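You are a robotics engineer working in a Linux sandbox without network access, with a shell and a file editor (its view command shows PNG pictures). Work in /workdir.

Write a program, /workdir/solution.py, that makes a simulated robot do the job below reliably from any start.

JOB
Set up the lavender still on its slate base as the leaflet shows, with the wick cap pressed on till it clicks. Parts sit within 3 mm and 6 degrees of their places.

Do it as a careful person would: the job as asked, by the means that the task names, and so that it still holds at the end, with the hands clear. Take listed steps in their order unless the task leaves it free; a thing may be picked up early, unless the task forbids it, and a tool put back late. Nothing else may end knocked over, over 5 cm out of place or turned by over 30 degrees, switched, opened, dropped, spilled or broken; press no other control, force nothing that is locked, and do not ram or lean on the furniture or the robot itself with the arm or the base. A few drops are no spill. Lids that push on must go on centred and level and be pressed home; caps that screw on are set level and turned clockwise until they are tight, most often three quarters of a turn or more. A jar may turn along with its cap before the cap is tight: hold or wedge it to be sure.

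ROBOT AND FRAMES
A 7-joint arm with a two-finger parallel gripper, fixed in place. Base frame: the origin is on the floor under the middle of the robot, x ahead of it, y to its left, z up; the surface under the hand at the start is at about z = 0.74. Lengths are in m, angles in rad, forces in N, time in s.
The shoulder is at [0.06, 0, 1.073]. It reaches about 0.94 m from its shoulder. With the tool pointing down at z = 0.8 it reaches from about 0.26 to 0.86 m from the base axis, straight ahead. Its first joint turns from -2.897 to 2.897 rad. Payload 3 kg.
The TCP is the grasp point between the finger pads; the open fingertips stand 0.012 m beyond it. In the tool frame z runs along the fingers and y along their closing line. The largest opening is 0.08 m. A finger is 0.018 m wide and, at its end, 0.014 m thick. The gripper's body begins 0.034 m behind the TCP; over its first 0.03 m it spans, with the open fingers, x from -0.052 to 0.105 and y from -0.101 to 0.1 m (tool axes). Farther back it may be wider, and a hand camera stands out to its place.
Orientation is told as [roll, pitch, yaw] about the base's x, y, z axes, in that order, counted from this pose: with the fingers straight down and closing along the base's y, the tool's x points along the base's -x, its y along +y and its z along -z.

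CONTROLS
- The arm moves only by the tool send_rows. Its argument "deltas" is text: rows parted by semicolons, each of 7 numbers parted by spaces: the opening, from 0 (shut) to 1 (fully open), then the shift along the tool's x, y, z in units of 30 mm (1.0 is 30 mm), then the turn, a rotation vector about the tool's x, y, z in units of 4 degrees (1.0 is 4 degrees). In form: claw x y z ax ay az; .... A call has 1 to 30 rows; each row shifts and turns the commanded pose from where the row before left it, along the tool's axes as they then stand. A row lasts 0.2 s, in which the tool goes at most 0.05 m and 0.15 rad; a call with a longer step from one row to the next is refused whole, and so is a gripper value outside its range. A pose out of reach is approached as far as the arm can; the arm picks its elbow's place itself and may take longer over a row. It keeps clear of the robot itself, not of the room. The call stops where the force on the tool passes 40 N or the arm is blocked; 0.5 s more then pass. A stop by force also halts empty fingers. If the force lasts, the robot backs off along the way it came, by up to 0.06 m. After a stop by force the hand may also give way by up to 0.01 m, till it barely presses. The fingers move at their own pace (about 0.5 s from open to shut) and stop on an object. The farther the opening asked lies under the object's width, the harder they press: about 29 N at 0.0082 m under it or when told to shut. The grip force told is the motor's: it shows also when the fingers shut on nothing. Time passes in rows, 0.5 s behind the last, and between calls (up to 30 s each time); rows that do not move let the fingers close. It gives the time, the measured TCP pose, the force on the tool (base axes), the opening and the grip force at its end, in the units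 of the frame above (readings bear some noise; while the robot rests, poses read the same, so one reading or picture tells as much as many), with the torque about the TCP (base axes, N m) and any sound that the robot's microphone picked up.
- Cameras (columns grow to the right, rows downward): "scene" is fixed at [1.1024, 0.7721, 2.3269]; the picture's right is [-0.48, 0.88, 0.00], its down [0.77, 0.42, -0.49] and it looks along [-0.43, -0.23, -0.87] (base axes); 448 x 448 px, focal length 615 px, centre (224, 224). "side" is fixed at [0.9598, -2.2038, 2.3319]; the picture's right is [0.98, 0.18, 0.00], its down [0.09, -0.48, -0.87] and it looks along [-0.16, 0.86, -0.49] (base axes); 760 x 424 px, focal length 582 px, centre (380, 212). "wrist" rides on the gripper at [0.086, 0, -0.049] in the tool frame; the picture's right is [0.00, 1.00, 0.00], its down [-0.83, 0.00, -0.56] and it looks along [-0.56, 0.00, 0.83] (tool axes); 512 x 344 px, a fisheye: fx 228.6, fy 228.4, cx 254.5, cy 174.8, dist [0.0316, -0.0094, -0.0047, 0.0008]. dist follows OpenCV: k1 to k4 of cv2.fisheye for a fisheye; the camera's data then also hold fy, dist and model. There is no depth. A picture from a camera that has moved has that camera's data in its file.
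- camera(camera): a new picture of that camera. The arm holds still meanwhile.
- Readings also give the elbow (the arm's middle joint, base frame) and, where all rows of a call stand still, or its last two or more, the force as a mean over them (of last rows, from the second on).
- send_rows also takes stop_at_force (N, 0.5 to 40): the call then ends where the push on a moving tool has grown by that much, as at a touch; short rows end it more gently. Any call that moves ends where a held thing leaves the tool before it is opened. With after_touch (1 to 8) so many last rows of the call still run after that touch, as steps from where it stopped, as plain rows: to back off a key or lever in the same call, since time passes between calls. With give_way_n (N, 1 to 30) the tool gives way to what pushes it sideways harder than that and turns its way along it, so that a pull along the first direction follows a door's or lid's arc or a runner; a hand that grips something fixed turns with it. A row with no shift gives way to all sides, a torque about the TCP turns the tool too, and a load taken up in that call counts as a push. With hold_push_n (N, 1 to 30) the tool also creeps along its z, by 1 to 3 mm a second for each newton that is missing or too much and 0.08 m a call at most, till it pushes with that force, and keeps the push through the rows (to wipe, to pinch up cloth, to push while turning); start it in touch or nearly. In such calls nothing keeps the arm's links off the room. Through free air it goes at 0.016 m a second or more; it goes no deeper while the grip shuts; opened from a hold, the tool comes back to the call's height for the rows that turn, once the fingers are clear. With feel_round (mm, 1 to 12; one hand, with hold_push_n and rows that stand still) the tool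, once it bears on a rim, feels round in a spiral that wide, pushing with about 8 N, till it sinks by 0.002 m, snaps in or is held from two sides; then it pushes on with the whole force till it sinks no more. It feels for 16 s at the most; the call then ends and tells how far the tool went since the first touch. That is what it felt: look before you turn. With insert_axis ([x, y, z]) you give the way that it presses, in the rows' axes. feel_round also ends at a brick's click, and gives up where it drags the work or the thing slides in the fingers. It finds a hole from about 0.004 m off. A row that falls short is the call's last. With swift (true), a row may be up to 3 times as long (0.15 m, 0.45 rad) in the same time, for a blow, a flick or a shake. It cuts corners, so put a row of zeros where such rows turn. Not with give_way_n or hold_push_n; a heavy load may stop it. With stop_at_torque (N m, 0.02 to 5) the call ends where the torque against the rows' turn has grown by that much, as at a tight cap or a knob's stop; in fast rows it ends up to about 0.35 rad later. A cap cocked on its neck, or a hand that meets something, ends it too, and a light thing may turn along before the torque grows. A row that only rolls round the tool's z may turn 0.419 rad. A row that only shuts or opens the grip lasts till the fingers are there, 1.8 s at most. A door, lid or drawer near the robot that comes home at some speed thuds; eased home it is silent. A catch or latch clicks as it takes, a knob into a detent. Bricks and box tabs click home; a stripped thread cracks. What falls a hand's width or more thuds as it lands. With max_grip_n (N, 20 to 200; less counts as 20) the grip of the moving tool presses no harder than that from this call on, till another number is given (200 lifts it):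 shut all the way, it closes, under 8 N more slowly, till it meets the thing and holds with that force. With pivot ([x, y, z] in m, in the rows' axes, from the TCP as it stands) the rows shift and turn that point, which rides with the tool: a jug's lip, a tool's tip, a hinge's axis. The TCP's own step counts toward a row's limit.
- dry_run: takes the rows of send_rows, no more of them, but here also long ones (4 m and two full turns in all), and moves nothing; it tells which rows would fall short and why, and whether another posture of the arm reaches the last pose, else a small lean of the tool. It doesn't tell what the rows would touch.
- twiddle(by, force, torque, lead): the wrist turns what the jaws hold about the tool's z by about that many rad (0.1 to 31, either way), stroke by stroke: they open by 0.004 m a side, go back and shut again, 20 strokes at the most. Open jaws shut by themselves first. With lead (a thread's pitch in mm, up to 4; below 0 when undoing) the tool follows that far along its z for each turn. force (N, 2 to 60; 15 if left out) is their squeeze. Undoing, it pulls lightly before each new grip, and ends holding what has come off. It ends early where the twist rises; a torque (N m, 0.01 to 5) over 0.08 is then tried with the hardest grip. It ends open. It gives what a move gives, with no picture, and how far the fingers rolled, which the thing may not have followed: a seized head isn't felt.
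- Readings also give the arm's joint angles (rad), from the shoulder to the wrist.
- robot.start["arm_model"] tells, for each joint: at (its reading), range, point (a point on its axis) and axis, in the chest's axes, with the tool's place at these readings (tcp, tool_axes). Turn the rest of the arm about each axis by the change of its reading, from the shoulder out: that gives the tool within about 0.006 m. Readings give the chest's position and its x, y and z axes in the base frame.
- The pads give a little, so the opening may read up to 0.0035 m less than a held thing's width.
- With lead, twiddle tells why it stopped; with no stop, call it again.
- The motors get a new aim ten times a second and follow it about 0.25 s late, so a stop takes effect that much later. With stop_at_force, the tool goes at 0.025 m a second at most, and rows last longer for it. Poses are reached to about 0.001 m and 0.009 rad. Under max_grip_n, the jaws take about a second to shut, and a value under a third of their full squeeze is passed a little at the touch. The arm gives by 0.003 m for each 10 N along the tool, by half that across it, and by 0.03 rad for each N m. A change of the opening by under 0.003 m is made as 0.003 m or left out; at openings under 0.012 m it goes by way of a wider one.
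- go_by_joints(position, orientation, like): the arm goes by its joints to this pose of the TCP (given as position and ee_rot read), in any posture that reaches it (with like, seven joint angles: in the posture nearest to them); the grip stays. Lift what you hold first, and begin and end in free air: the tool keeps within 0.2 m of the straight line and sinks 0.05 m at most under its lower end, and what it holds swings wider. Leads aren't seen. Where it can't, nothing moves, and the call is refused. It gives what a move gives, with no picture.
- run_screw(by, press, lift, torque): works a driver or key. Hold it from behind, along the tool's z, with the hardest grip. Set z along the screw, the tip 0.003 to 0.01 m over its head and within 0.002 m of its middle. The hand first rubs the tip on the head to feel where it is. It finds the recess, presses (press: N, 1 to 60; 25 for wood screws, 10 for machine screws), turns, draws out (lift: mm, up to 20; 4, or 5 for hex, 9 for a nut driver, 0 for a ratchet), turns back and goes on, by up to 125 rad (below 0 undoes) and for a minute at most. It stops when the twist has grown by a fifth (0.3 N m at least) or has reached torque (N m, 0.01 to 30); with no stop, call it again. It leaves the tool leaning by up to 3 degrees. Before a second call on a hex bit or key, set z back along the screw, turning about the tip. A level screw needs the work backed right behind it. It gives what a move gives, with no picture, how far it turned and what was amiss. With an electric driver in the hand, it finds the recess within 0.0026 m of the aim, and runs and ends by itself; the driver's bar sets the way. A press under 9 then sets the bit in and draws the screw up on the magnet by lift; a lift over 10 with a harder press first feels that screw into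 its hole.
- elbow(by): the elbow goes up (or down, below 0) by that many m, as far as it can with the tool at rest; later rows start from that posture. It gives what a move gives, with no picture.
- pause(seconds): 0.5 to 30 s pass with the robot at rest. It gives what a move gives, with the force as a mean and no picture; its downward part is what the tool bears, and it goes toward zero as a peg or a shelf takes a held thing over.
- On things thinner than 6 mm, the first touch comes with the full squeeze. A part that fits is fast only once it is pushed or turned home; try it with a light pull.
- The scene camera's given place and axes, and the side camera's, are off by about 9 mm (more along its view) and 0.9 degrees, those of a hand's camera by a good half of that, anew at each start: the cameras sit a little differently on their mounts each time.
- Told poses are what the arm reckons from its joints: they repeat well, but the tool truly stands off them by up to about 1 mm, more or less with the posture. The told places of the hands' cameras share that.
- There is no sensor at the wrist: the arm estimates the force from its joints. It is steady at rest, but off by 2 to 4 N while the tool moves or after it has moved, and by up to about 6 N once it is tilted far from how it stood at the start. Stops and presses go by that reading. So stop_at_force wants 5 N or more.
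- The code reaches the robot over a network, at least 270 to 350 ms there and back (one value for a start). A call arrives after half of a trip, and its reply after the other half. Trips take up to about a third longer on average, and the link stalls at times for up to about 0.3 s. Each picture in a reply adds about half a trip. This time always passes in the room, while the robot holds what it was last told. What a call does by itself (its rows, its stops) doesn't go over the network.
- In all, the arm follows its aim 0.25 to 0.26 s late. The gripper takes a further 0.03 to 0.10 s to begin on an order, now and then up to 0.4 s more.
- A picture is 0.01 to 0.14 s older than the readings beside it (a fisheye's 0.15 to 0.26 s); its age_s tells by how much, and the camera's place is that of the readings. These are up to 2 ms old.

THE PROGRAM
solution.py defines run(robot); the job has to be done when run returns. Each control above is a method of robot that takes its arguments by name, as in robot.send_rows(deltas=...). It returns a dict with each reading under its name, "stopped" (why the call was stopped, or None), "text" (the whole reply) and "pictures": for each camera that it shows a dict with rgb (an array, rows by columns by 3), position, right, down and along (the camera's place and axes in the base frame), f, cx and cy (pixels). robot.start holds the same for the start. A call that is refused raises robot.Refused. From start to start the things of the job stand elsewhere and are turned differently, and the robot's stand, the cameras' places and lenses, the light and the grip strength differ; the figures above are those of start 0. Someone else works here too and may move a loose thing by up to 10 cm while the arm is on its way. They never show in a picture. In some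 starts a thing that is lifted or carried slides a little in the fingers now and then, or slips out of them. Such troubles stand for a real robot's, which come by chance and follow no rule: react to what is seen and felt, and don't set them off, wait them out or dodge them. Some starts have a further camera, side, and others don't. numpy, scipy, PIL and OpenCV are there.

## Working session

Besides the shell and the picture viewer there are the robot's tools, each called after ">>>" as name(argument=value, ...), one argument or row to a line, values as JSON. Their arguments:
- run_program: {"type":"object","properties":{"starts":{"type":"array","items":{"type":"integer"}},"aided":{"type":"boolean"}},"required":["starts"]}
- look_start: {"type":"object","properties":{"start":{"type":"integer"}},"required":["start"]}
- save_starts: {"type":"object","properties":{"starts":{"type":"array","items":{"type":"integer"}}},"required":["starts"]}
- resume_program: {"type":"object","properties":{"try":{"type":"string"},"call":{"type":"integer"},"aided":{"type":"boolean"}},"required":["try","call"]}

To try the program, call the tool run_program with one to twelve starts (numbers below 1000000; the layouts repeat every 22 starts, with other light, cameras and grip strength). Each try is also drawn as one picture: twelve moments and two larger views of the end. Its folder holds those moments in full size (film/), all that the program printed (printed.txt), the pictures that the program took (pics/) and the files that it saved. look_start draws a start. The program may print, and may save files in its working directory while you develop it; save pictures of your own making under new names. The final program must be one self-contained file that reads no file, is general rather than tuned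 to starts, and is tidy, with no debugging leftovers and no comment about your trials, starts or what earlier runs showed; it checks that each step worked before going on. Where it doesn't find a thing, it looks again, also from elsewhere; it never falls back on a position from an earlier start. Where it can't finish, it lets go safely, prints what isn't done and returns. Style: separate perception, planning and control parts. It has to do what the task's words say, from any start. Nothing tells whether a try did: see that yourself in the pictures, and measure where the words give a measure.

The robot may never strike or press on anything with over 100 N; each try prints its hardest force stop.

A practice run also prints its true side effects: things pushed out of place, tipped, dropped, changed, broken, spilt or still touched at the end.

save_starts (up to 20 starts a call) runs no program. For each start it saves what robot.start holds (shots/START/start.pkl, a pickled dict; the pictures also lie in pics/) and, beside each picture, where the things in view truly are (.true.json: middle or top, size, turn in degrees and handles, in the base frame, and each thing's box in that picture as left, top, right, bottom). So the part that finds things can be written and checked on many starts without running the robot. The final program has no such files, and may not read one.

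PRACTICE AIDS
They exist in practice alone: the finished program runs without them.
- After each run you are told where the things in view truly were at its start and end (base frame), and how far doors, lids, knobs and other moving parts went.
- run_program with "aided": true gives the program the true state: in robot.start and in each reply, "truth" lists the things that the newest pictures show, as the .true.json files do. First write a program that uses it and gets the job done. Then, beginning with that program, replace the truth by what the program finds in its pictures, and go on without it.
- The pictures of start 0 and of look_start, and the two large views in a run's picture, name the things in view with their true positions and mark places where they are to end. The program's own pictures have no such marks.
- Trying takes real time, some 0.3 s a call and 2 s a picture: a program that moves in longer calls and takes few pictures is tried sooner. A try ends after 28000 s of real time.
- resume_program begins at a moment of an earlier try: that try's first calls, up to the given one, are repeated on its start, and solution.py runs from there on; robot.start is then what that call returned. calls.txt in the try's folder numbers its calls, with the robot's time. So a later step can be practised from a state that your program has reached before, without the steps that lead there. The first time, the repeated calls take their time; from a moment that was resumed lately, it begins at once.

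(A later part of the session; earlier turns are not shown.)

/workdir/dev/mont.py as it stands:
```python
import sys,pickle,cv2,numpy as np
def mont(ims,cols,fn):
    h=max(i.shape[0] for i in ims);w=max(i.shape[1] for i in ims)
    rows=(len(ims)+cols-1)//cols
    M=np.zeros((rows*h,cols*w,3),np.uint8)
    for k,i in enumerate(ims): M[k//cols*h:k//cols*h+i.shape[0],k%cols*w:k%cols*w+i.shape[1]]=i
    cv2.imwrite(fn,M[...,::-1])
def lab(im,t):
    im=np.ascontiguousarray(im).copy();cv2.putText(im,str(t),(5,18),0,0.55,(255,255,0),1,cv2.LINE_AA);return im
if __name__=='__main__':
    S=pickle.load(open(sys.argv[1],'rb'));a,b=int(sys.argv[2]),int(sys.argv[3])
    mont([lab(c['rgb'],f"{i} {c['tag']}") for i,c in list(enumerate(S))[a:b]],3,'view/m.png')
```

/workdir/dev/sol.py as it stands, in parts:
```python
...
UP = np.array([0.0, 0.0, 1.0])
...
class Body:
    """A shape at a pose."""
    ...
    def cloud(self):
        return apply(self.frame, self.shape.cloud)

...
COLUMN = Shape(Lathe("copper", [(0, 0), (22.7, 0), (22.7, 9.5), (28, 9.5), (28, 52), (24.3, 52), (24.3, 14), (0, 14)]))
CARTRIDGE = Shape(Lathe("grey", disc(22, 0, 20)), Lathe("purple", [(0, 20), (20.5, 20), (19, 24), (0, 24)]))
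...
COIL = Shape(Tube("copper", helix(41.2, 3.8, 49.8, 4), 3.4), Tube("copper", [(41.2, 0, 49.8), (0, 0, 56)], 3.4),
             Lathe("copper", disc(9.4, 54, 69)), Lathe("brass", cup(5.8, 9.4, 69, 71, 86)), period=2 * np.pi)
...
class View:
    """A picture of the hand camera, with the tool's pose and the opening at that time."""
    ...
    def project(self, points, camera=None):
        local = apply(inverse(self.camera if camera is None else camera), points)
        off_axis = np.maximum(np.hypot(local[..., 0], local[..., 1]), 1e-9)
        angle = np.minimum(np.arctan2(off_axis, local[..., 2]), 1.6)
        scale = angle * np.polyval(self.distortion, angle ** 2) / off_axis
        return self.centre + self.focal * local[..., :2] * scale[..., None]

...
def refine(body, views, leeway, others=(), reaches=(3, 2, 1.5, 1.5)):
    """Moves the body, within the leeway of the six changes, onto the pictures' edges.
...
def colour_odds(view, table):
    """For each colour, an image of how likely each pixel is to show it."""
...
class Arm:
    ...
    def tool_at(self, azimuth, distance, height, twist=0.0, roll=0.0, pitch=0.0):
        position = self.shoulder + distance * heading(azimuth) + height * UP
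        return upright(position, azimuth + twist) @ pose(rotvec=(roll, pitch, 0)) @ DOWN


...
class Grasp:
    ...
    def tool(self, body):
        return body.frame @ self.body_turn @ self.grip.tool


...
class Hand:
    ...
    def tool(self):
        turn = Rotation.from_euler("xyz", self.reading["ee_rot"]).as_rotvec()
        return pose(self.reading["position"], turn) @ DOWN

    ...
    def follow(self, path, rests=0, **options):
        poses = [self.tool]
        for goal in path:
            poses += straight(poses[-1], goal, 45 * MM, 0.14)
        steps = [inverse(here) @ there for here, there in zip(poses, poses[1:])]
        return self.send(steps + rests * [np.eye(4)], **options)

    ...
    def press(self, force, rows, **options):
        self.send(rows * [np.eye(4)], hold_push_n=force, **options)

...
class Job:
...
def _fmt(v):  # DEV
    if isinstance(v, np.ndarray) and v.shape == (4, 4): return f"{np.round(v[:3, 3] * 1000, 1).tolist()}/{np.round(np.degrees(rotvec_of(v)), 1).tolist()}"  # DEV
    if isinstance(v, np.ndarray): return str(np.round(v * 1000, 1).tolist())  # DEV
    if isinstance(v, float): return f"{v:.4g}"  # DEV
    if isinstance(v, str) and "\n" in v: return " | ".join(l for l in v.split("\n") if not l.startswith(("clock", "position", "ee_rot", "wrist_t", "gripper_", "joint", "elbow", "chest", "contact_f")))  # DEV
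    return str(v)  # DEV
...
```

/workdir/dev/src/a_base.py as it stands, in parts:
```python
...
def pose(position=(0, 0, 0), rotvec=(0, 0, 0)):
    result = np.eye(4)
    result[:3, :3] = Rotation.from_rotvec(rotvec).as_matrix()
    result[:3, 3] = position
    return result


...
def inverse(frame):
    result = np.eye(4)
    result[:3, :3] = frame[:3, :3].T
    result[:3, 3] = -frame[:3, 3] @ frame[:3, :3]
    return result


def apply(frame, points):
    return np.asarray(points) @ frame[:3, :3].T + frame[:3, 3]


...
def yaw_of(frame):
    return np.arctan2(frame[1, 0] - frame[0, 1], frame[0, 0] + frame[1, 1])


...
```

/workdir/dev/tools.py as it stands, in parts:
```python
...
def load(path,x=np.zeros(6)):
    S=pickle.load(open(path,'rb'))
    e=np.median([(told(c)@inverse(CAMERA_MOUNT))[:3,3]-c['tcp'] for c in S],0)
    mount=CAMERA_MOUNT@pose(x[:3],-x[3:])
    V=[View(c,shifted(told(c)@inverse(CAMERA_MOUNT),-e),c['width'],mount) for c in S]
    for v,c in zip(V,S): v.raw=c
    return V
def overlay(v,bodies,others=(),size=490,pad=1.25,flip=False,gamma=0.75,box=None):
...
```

```bash
cd /workdir; cat > dev/logs.py <<'EOF'
from tools import *
import glob
TN={'burner':'spirit burner','beaker':'small beaker','wick cap':'wick cap','flame ring':'trivet ring','drop ring':'trivet ring','boiler':'copper boiler','bucket':'cooling bucket','column':'copper column','coil':'cooling coil','cartridge':'lavender cartridge','head':'onion head','pipe':'swan neck pipe',**{f'leg {i}':'iron leg' for i in range(1,7)}}
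def loadlog(run):
    L=pickle.load(open(f'/workdir/runs/{run}/log.pkl','rb'))
    P=[e for e in L if e['kind']=='pic']
    return L,P
def mkview(e,P=None,table=None):
    v=View(e['picture'],e['tool'],e['opening'],P[-1]['mount'] if P else e['mount']);v.raw=e
    if table is not None: v.odds=colour_odds(v,table)
    return v
def notes(L,kind): return [e for e in L if e['kind']==kind]
def pic(P,tag,n=-1): return [e for e in P if e['tag']==tag][n]
EOF
python - <<'EOF'
import sys;sys.path.insert(0,'dev')
from logs import *
for run in ['008_start0','008_start1']:
    L,P=loadlog(run);sl=notes(L,'cal')[-1]['slate']
    for e in P:
        if e['tag'].startswith('done'):
            n=e['tag'][5:]
            if n.startswith('leg'): continue
            c=[t for t in e['truth'] if t['name']==TN[n] and abs(apply(inverse(sl),t['centre'])[1])<0.06]
            print(n,[((apply(inverse(sl),t['centre'])*1000).round(1)[:2].tolist(),[round(z*1000-740) for z in t['foot_top_z']],t['tilt'],round(t['yaw']-np.degrees(yaw_of(sl))),t['size']) for t in c])
    print([t for t in P[-1]['truth'] if 'holder' in t['name']])
EOF
grep -A7 'sunk step=wick' runs/008_start0/log.txt | cut -c1-200;  grep -B6 -A7 'sunk step=pipe' runs/008_start1/log.txt | cut -c1-400
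```

```text
burner [([-73.4, -1.4], [18, 47], 0, -57, [0.04, 0.04, 0.029])]
beaker [([72.3, 0.0], [18, 60], 0, -34, [0.04, 0.04, 0.042])]
wick cap []
flame ring [([-73.4, 4.2], [68, 82], 0, 0, [0.103, 0.109, 0.014])]
drop ring [([71.6, 3.6], [68, 82], 0, 0, [0.103, 0.109, 0.014]), ([-73.4, 4.2], [68, 82], 0, 0, [0.103, 0.109, 0.014])]
boiler [([-72.7, 0.7], [74, 148], 0, 28, [0.108, 0.108, 0.074])]
bucket [([71.6, 2.1], [74, 144], 0, 189, [0.102, 0.102, 0.07])]
column [([-72.7, -0.7], [139, 191], 0, -59, [0.056, 0.056, 0.052])]
coil []
cartridge [([-71.3, 2.1], [153, 179], 0, -61, [0.044, 0.044, 0.026])]
head [([-72.7, 0.7], [182, 242], 0, 15, [0.06, 0.06, 0.06])]
pipe []
[]
burner [([-73.5, 0.4], [18, 47], 0, -155, [0.04, 0.04, 0.029])]
beaker [([72.4, 0.3], [18, 60], 0, -25, [0.04, 0.04, 0.042])]
wick cap []
flame ring [([-75.8, -1.3], [68, 82], 0, -240, [0.103, 0.109, 0.014])]
drop ring [([-75.8, -1.3], [68, 82], 0, -240, [0.103, 0.109, 0.014]), ([72.8, 3.2], [68, 82], 0, 0, [0.103, 0.109, 0.014])]
boiler [([-72.5, 0.2], [74, 148], 0, -172, [0.108, 0.108, 0.074])]
bucket [([71.2, -0.6], [74, 144], 0, -219, [0.102, 0.102, 0.07])]
column [([-72.5, 0.2], [139, 191], 0, -31, [0.056, 0.056, 0.052])]
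coil []
cartridge [([-73.5, 0.4], [153, 179], 0, 56, [0.044, 0.044, 0.026])]
head [([-73.6, -0.6], [182, 242], 0, 37, [0.06, 0.06, 0.06])]
pipe []
[]
sunk step=wick cap touched=True proud=0.007005
   c89 t203.5 n15 {'hold_push_n': 26} p[0.394, 0.497, 0.7917] F[-6.6, -10.8, 26.4] w0.025 g28.6 mean force: [-5.44, -8.73, 21.56] | heard: snap
pressed step=wick cap proud=-0.004095 text=mean force: [-5.44, -8.73, 21.56] | heard: snap
   c90 t205.8 n1  p[0.3945, 0.4971, 0.7917] F[-0.7, -3.6, 0.9] w0.036 g0.0 mean force: [-0.73, -3.57, 1.13]
   c91 t208.4 n9  p[0.3942, 0.4959, 0.8405] F[-0.3, -1.3, 0.3] w0.036 g0.0 mean force: [-0.25, -1.3, 0.49]
   pic 27 done wick cap
done step=wick cap off=[0.1, 0.4, 0.0]/[-0.0, -0.1, -0.0] shown=0.703
   c93 t211.6 n1  p[0.3942, 0.4959, 0.8405] F[-0.2, -1.5, 0.2] w0.028 g0.0 mean force: [-0.2, -1.33, 0.22]
hover step=pipe slate=[400.7, 515.3, 740.6]/[0.0, 0.0, 99.2] was=[400.7, 514.6, 740.6]/[0.0, 0.0, 99.1] shown=0.9898 held=[-48.7, 0.0, 68.3]/[-0.3, 148.0, 0.1] seen=[-48.7, -0.0, 68.3]/[-0.2, 148.1, 0.2] load_shown=0.7555 place=[0.0, 0.0, 157.0]/[0.0, 0.0, 0.0]
   c379 t754.1 n1 {'stop_at_force': 8} p[0.4019, 0.5104, 1.0111] F[-2.0, 2.5, 0.1] w0.0168 g36.0 
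   c380 t755.3 n1 {'stop_at_force': 8} p[0.4016, 0.5102, 1.0034] F[-2.0, 1.4, 0.2] w0.0168 g35.8 
   c381 t756.3 n1 {'stop_at_force': 8} p[0.4018, 0.5104, 0.9981] F[-1.5, 1.6, 1.1] w0.0168 g35.9 
entry step=pipe free=True miss=[-0.2, 0.6, 16.8]
   c382 t758.3 n8 {'stop_at_force': 6} p[0.4025, 0.5105, 0.9889] F[-1.5, 0.4, 2.1] w0.0168 g35.8 stopped in row 6: the force on the tool changed by as much as was asked; the commanded pose now lies on the row's line, as far along as the tool got
sunk step=pipe touched=True proud=0.00753
   c383 t764.7 n5 {'hold_push_n': 10, 'feel_round': 3} p[0.4032, 0.5019, 0.984] F[-1.3, 4.0, 3.0] w0.0168 g36.1 mean force: [-2.08, 3.01, 8.8] | the tool went since the first touch: [0.0009, -0.008, -0.005] | stopped in row 5: it sank and bears again, or is held from two sides; the commanded pose is now the measured one
felt step=pipe proud=0.00263 text=mean force: [-2.08, 3.01, 8.8] | the tool went since the first touch: [0.0009, -0.008, -0.005] | stopped in row 5: it sank and bears again, or is held from two sides; the commanded pose is now the measured one
   c384 t766.6 n1  p[0.4037, 0.5004, 0.983] F[-1.3, 2.7, 1.5] w0.0281 g0.1 mean force: [-2.0, 3.27, 2.26]
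   c385 t769.2 n9  p[0.404, 0.5008, 1.0436] F[-0.7, 2.0, 0.2] w0.0281 g0.1 mean force: [-0.68, 2.07, 0.51]
   pic 88 done pipe
done step=pipe off=[-0.3, -0.7, 0.2]/[-0.3, -0.0, 0.0] shown=0.777
```

```bash
cd /workdir; python - <<'EOF'
import sys;sys.path.insert(0,'dev')
from logs import *
ims=[]
for run in ['008_start0','008_start1']:
    L,P=loadlog(run)
    for tag in ['look coil','done coil','hover pipe']:
        ims.append(lab(pic(P,tag)['picture']['rgb'],tag))
    print([ (e['kind'],round(np.degrees(yaw_of(e['frame'])),1),round(np.degrees(yaw_of(e['was'])),1),round(e['quality'],2)) for e in notes(L,'look') if e['step']=='coil'])
    for e in P:
        for t in e['truth']:
            if t['name'] in('cooling coil','swan neck pipe','wick cap','pipe holder','leg holder'): print(e['tag'],t)
mont(ims,3,'view/m.png')
EOF
```

```text
[('look', np.float64(30.2), np.float64(104.7), np.float64(0.56)), ('look', np.float64(25.9), np.float64(30.2), np.float64(0.62))]
[('look', np.float64(39.0), np.float64(-90.9), np.float64(0.59)), ('look', np.float64(38.5), np.float64(39.0), np.float64(0.64))]
```

View /workdir/view/m.png

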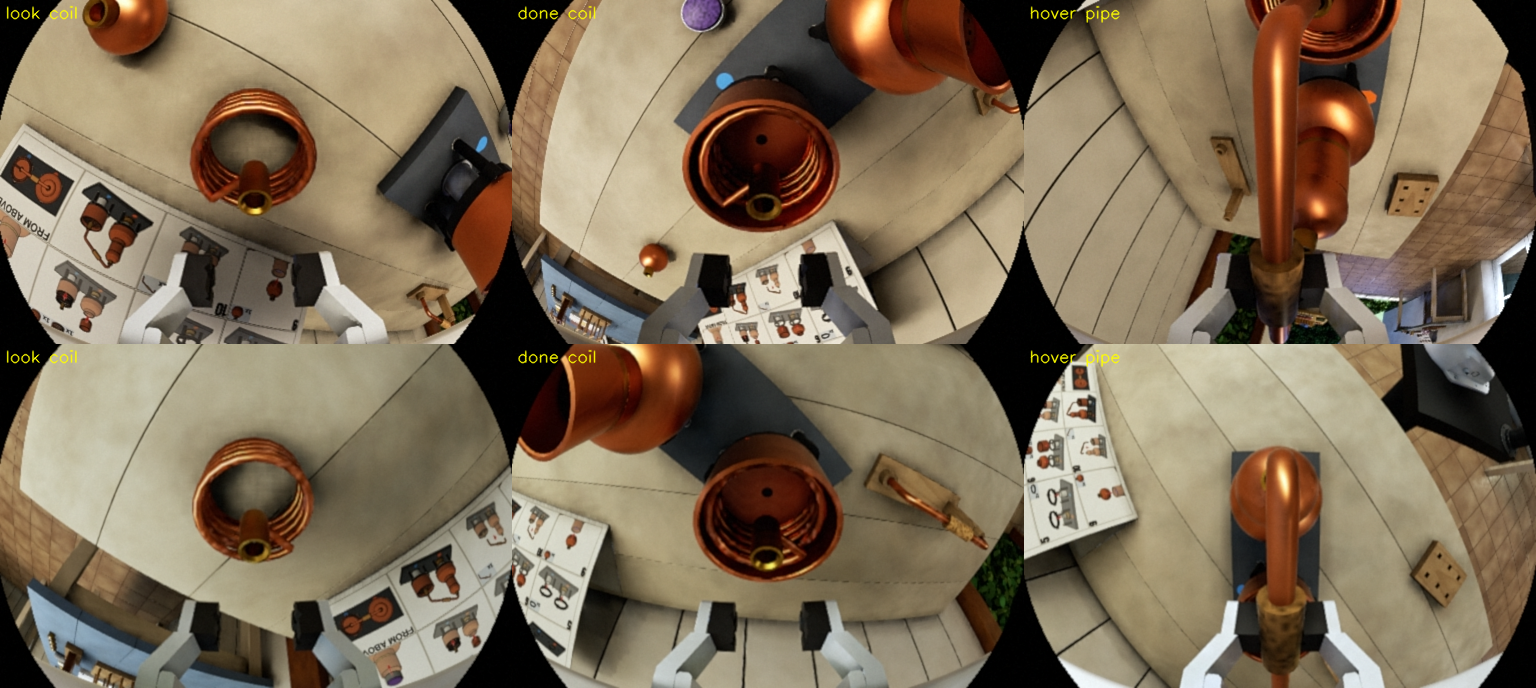

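```bash
cd /workdir; python - <<'EOF'
import sys;sys.path.insert(0,'dev')
from logs import *
ims=[]
for run in ['008_start0','008_start1']:
    L,P=loadlog(run)
    N=[e for e in notes(L,'look') if e['step']=='coil'];b=Body(COIL,N[-1]['frame'])
    for e in [pic(P,'look coil',0),pic(P,'look coil'),pic(P,'shut coil')]:
        ims.append(overlay(mkview(e),[b],size=480,pad=1.1))
mont(ims,3,'view/m.png')
EOF
```

```text
(no output)
```

View /workdir/view/m.png

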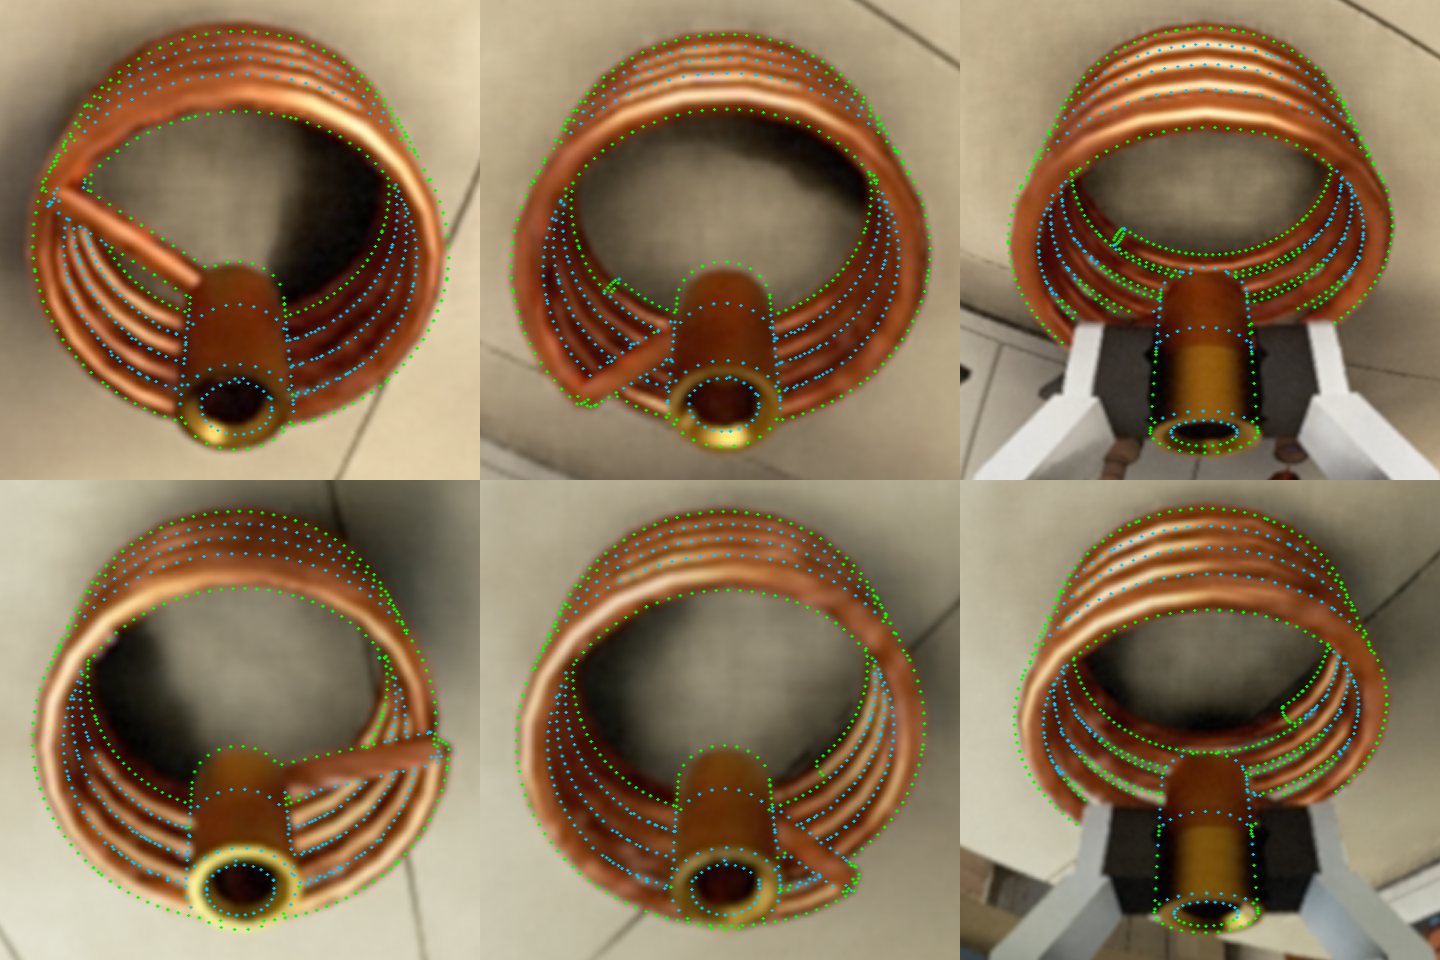

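```bash
cd /workdir; cp dev/sol.py solution.py; cat >> solution.py <<'EOF'
def run(robot):
    job=Job(robot);h=job.hand
    h.follow([job.arm.tool_at(0.8,0.5,1.05,0,0,0.5)],2)
    for opt in ({}, {'insert_axis':(h.tool[:3,:3].T@-UP).tolist()}):
        a=h.tool
        try: h.press(10,5,**opt)
        except robot.Refused as e: print('refused',e)
        print(opt,((h.tool-a)[:3,3]*1000).round(1),h.reading['clock'],_fmt(h.reading['text']))
    print(list(h.reading))
EOF
```

```text
(no output)
```

>>> run_program(
  starts=[0],
  aided=true,
)

```text
start 0: the program ran to its end; ended at 7 s after 3 calls; force stops 0; side effects: none; picture: runs/009_start0/film.png
truly, at the start (base frame, m): slate base middle [0.445, 0.445, 0.751], turned -45.0 degrees; iron leg middle [0.066, 0.529, 0.785], turned -40.0 degrees; iron leg middle [0.097, 0.503, 0.785], turned -40.0 degrees; iron leg middle [0.128, 0.478, 0.785], turned -40.0 degrees; iron leg middle [0.094, 0.563, 0.785], turned -40.0 degrees; iron leg middle [0.125, 0.537, 0.785], turned -40.0 degrees; iron leg middle [0.156, 0.512, 0.785], turned -40.0 degrees; trivet ring middle [0.57, 0.557, 0.747], turned -56.0 degrees; trivet ring middle [0.167, 0.676, 0.747], turned -53.0 degrees; spirit burner middle [0.347, 0.274, 0.755], turned -140.0 degrees; small beaker middle [0.275, 0.413, 0.761], turned -58.0 degrees; copper boiler middle [0.595, 0.241, 0.777], turned -44.0 degrees; copper column middle [0.443, 0.265, 0.766], turned -130.0 degrees; lavender cartridge middle [0.382, 0.338, 0.753], turned -99.0 degrees; onion head middle [0.773, 0.174, 0.77], turned -69.0 degrees; cooling bucket middle [0.562, 0.043, 0.775], turned 105.0 degrees
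truly, at the end (base frame, m): slate base middle [0.445, 0.445, 0.751], turned -45.0 degrees; iron leg middle [0.066, 0.529, 0.785], turned -40.0 degrees; iron leg middle [0.097, 0.503, 0.785], turned -40.0 degrees; iron leg middle [0.128, 0.478, 0.785], turned -40.0 degrees; iron leg middle [0.094, 0.563, 0.785], turned -40.0 degrees; iron leg middle [0.125, 0.537, 0.785], turned -40.0 degrees; iron leg middle [0.156, 0.512, 0.785], turned -40.0 degrees; trivet ring middle [0.57, 0.557, 0.747], turned -56.0 degrees; trivet ring middle [0.167, 0.676, 0.747], turned -53.0 degrees; spirit burner middle [0.347, 0.274, 0.755], turned -140.0 degrees; small beaker middle [0.275, 0.413, 0.761], turned -58.0 degrees; copper boiler middle [0.595, 0.241, 0.777], turned -44.0 degrees; copper column middle [0.443, 0.265, 0.766], turned -130.0 degrees; lavender cartridge middle [0.382, 0.338, 0.753], turned -99.0 degrees; onion head middle [0.773, 0.174, 0.77], turned -69.0 degrees; cooling bucket middle [0.562, 0.043, 0.775], turned 105.0 degrees
{} [ -4.2  -4.4 -11.5] 4.6 mean force: [-0.44, 0.25, 0.95]
{'insert_axis': [-0.4803028813070803, 0.003508401434807129, 0.8770956808282031]} [  0.2  -0.8 -15.1] 6.5 mean force: [-1.81, 0.97, 0.31]
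['stopped', 'text', 'clock', 'position', 'ee_rot', 'contact_force', 'mean force', 'wrist_torque', 'gripper_width', 'gripper_force', 'joint angles', 'elbow', "joints allow a turn about the tool's z of", 'chest position', 'chest axes', 'truth', 'pictures']
```

```bash
cd /workdir; python - <<'EOF'
import sys;sys.path.insert(0,'dev')
from logs import *
ims=[]
for run in ['008_start0','008_start1']:
    L,P=loadlog(run);sl=notes(L,'cal')[-1]['slate']
    N=[e for e in notes(L,'look') if e['step']=='cartridge'];b=Body(CARTRIDGE,N[-1]['frame'])
    ims.append(overlay(mkview(pic(P,'shut cartridge')),[b],size=480,pad=1.3))
    col=Body(COLUMN,sl@pose((-0.0725,0,0.139)));ca=Body(CARTRIDGE,sl@pose((-0.0725,0,0.153)))
    v=mkview(pic(P,'done cartridge'));col,s=refine(col,[v],[0.002,0.002,0,0,0,0]);print((inverse(sl)@col.frame)[:3,3]*1000,s)
    ims.append(overlay(v,[col,ca],size=480,pad=1.1))
    px=v.project(col.cloud());c=(px.min(0)+px.max(0))/2
    ims.append(cv2.resize(cv2.getRectSubPix(v.raw['picture']['rgb'],(130,130),tuple(c)),(480,480),interpolation=cv2.INTER_CUBIC))
    for e in P[-9:]:
        print(e['tag'],[(t['name'][:9],t['centre'],t['tilt']) for t in e['truth'] if t['name'] in('lavender cartridge','copper column') and t['centre'][2]>0.85])
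mont(ims,3,'view/m.png')
EOF
```

```text
[-72.93  -0.53 139.  ] 0.7918241308369768
done cartridge [('copper co', [0.394, 0.496, 0.905], 0), ('lavender ', [0.397, 0.497, 0.906], 0)]
look head [('copper co', [0.394, 0.496, 0.905], 0), ('lavender ', [0.397, 0.497, 0.906], 0)]
shut head [('copper co', [0.394, 0.496, 0.905], 0), ('lavender ', [0.397, 0.497, 0.906], 0)]
hover head [('copper co', [0.394, 0.496, 0.905], 0), ('lavender ', [0.397, 0.497, 0.906], 0)]
done head [('copper co', [0.394, 0.497, 0.905], 0), ('lavender ', [0.397, 0.497, 0.906], 0)]
look pipe [('copper co', [0.394, 0.497, 0.905], 0), ('lavender ', [0.397, 0.497, 0.906], 0)]
shut pipe [('copper co', [0.394, 0.497, 0.905], 0), ('lavender ', [0.397, 0.497, 0.906], 0)]
hover pipe [('copper co', [0.394, 0.497, 0.905], 0), ('lavender ', [0.397, 0.497, 0.906], 0)]
done pipe [('copper co', [0.394, 0.497, 0.905], 0), ('lavender ', [0.397, 0.498, 0.906], 0)]
[-72.32   0.15 139.  ] 0.5916365137640035
done cartridge [('copper co', [0.412, 0.443, 0.905], 0), ('lavender ', [0.412, 0.442, 0.906], 0)]
look head [('copper co', [0.412, 0.443, 0.905], 0), ('lavender ', [0.412, 0.442, 0.906], 0)]
shut head [('copper co', [0.412, 0.443, 0.905], 0), ('lavender ', [0.412, 0.442, 0.906], 0)]
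hover head [('copper co', [0.412, 0.443, 0.905], 0), ('lavender ', [0.412, 0.442, 0.906], 0)]
done head [('copper co', [0.412, 0.443, 0.905], 0), ('lavender ', [0.412, 0.442, 0.906], 0)]
look pipe [('copper co', [0.412, 0.443, 0.905], 0), ('lavender ', [0.412, 0.442, 0.906], 0)]
shut pipe [('copper co', [0.412, 0.443, 0.905], 0), ('lavender ', [0.412, 0.442, 0.906], 0)]
hover pipe [('copper co', [0.412, 0.443, 0.905], 0), ('lavender ', [0.412, 0.442, 0.906], 0)]
done pipe [('copper co', [0.413, 0.442, 0.905], 0), ('lavender ', [0.412, 0.441, 0.906], 0)]
```

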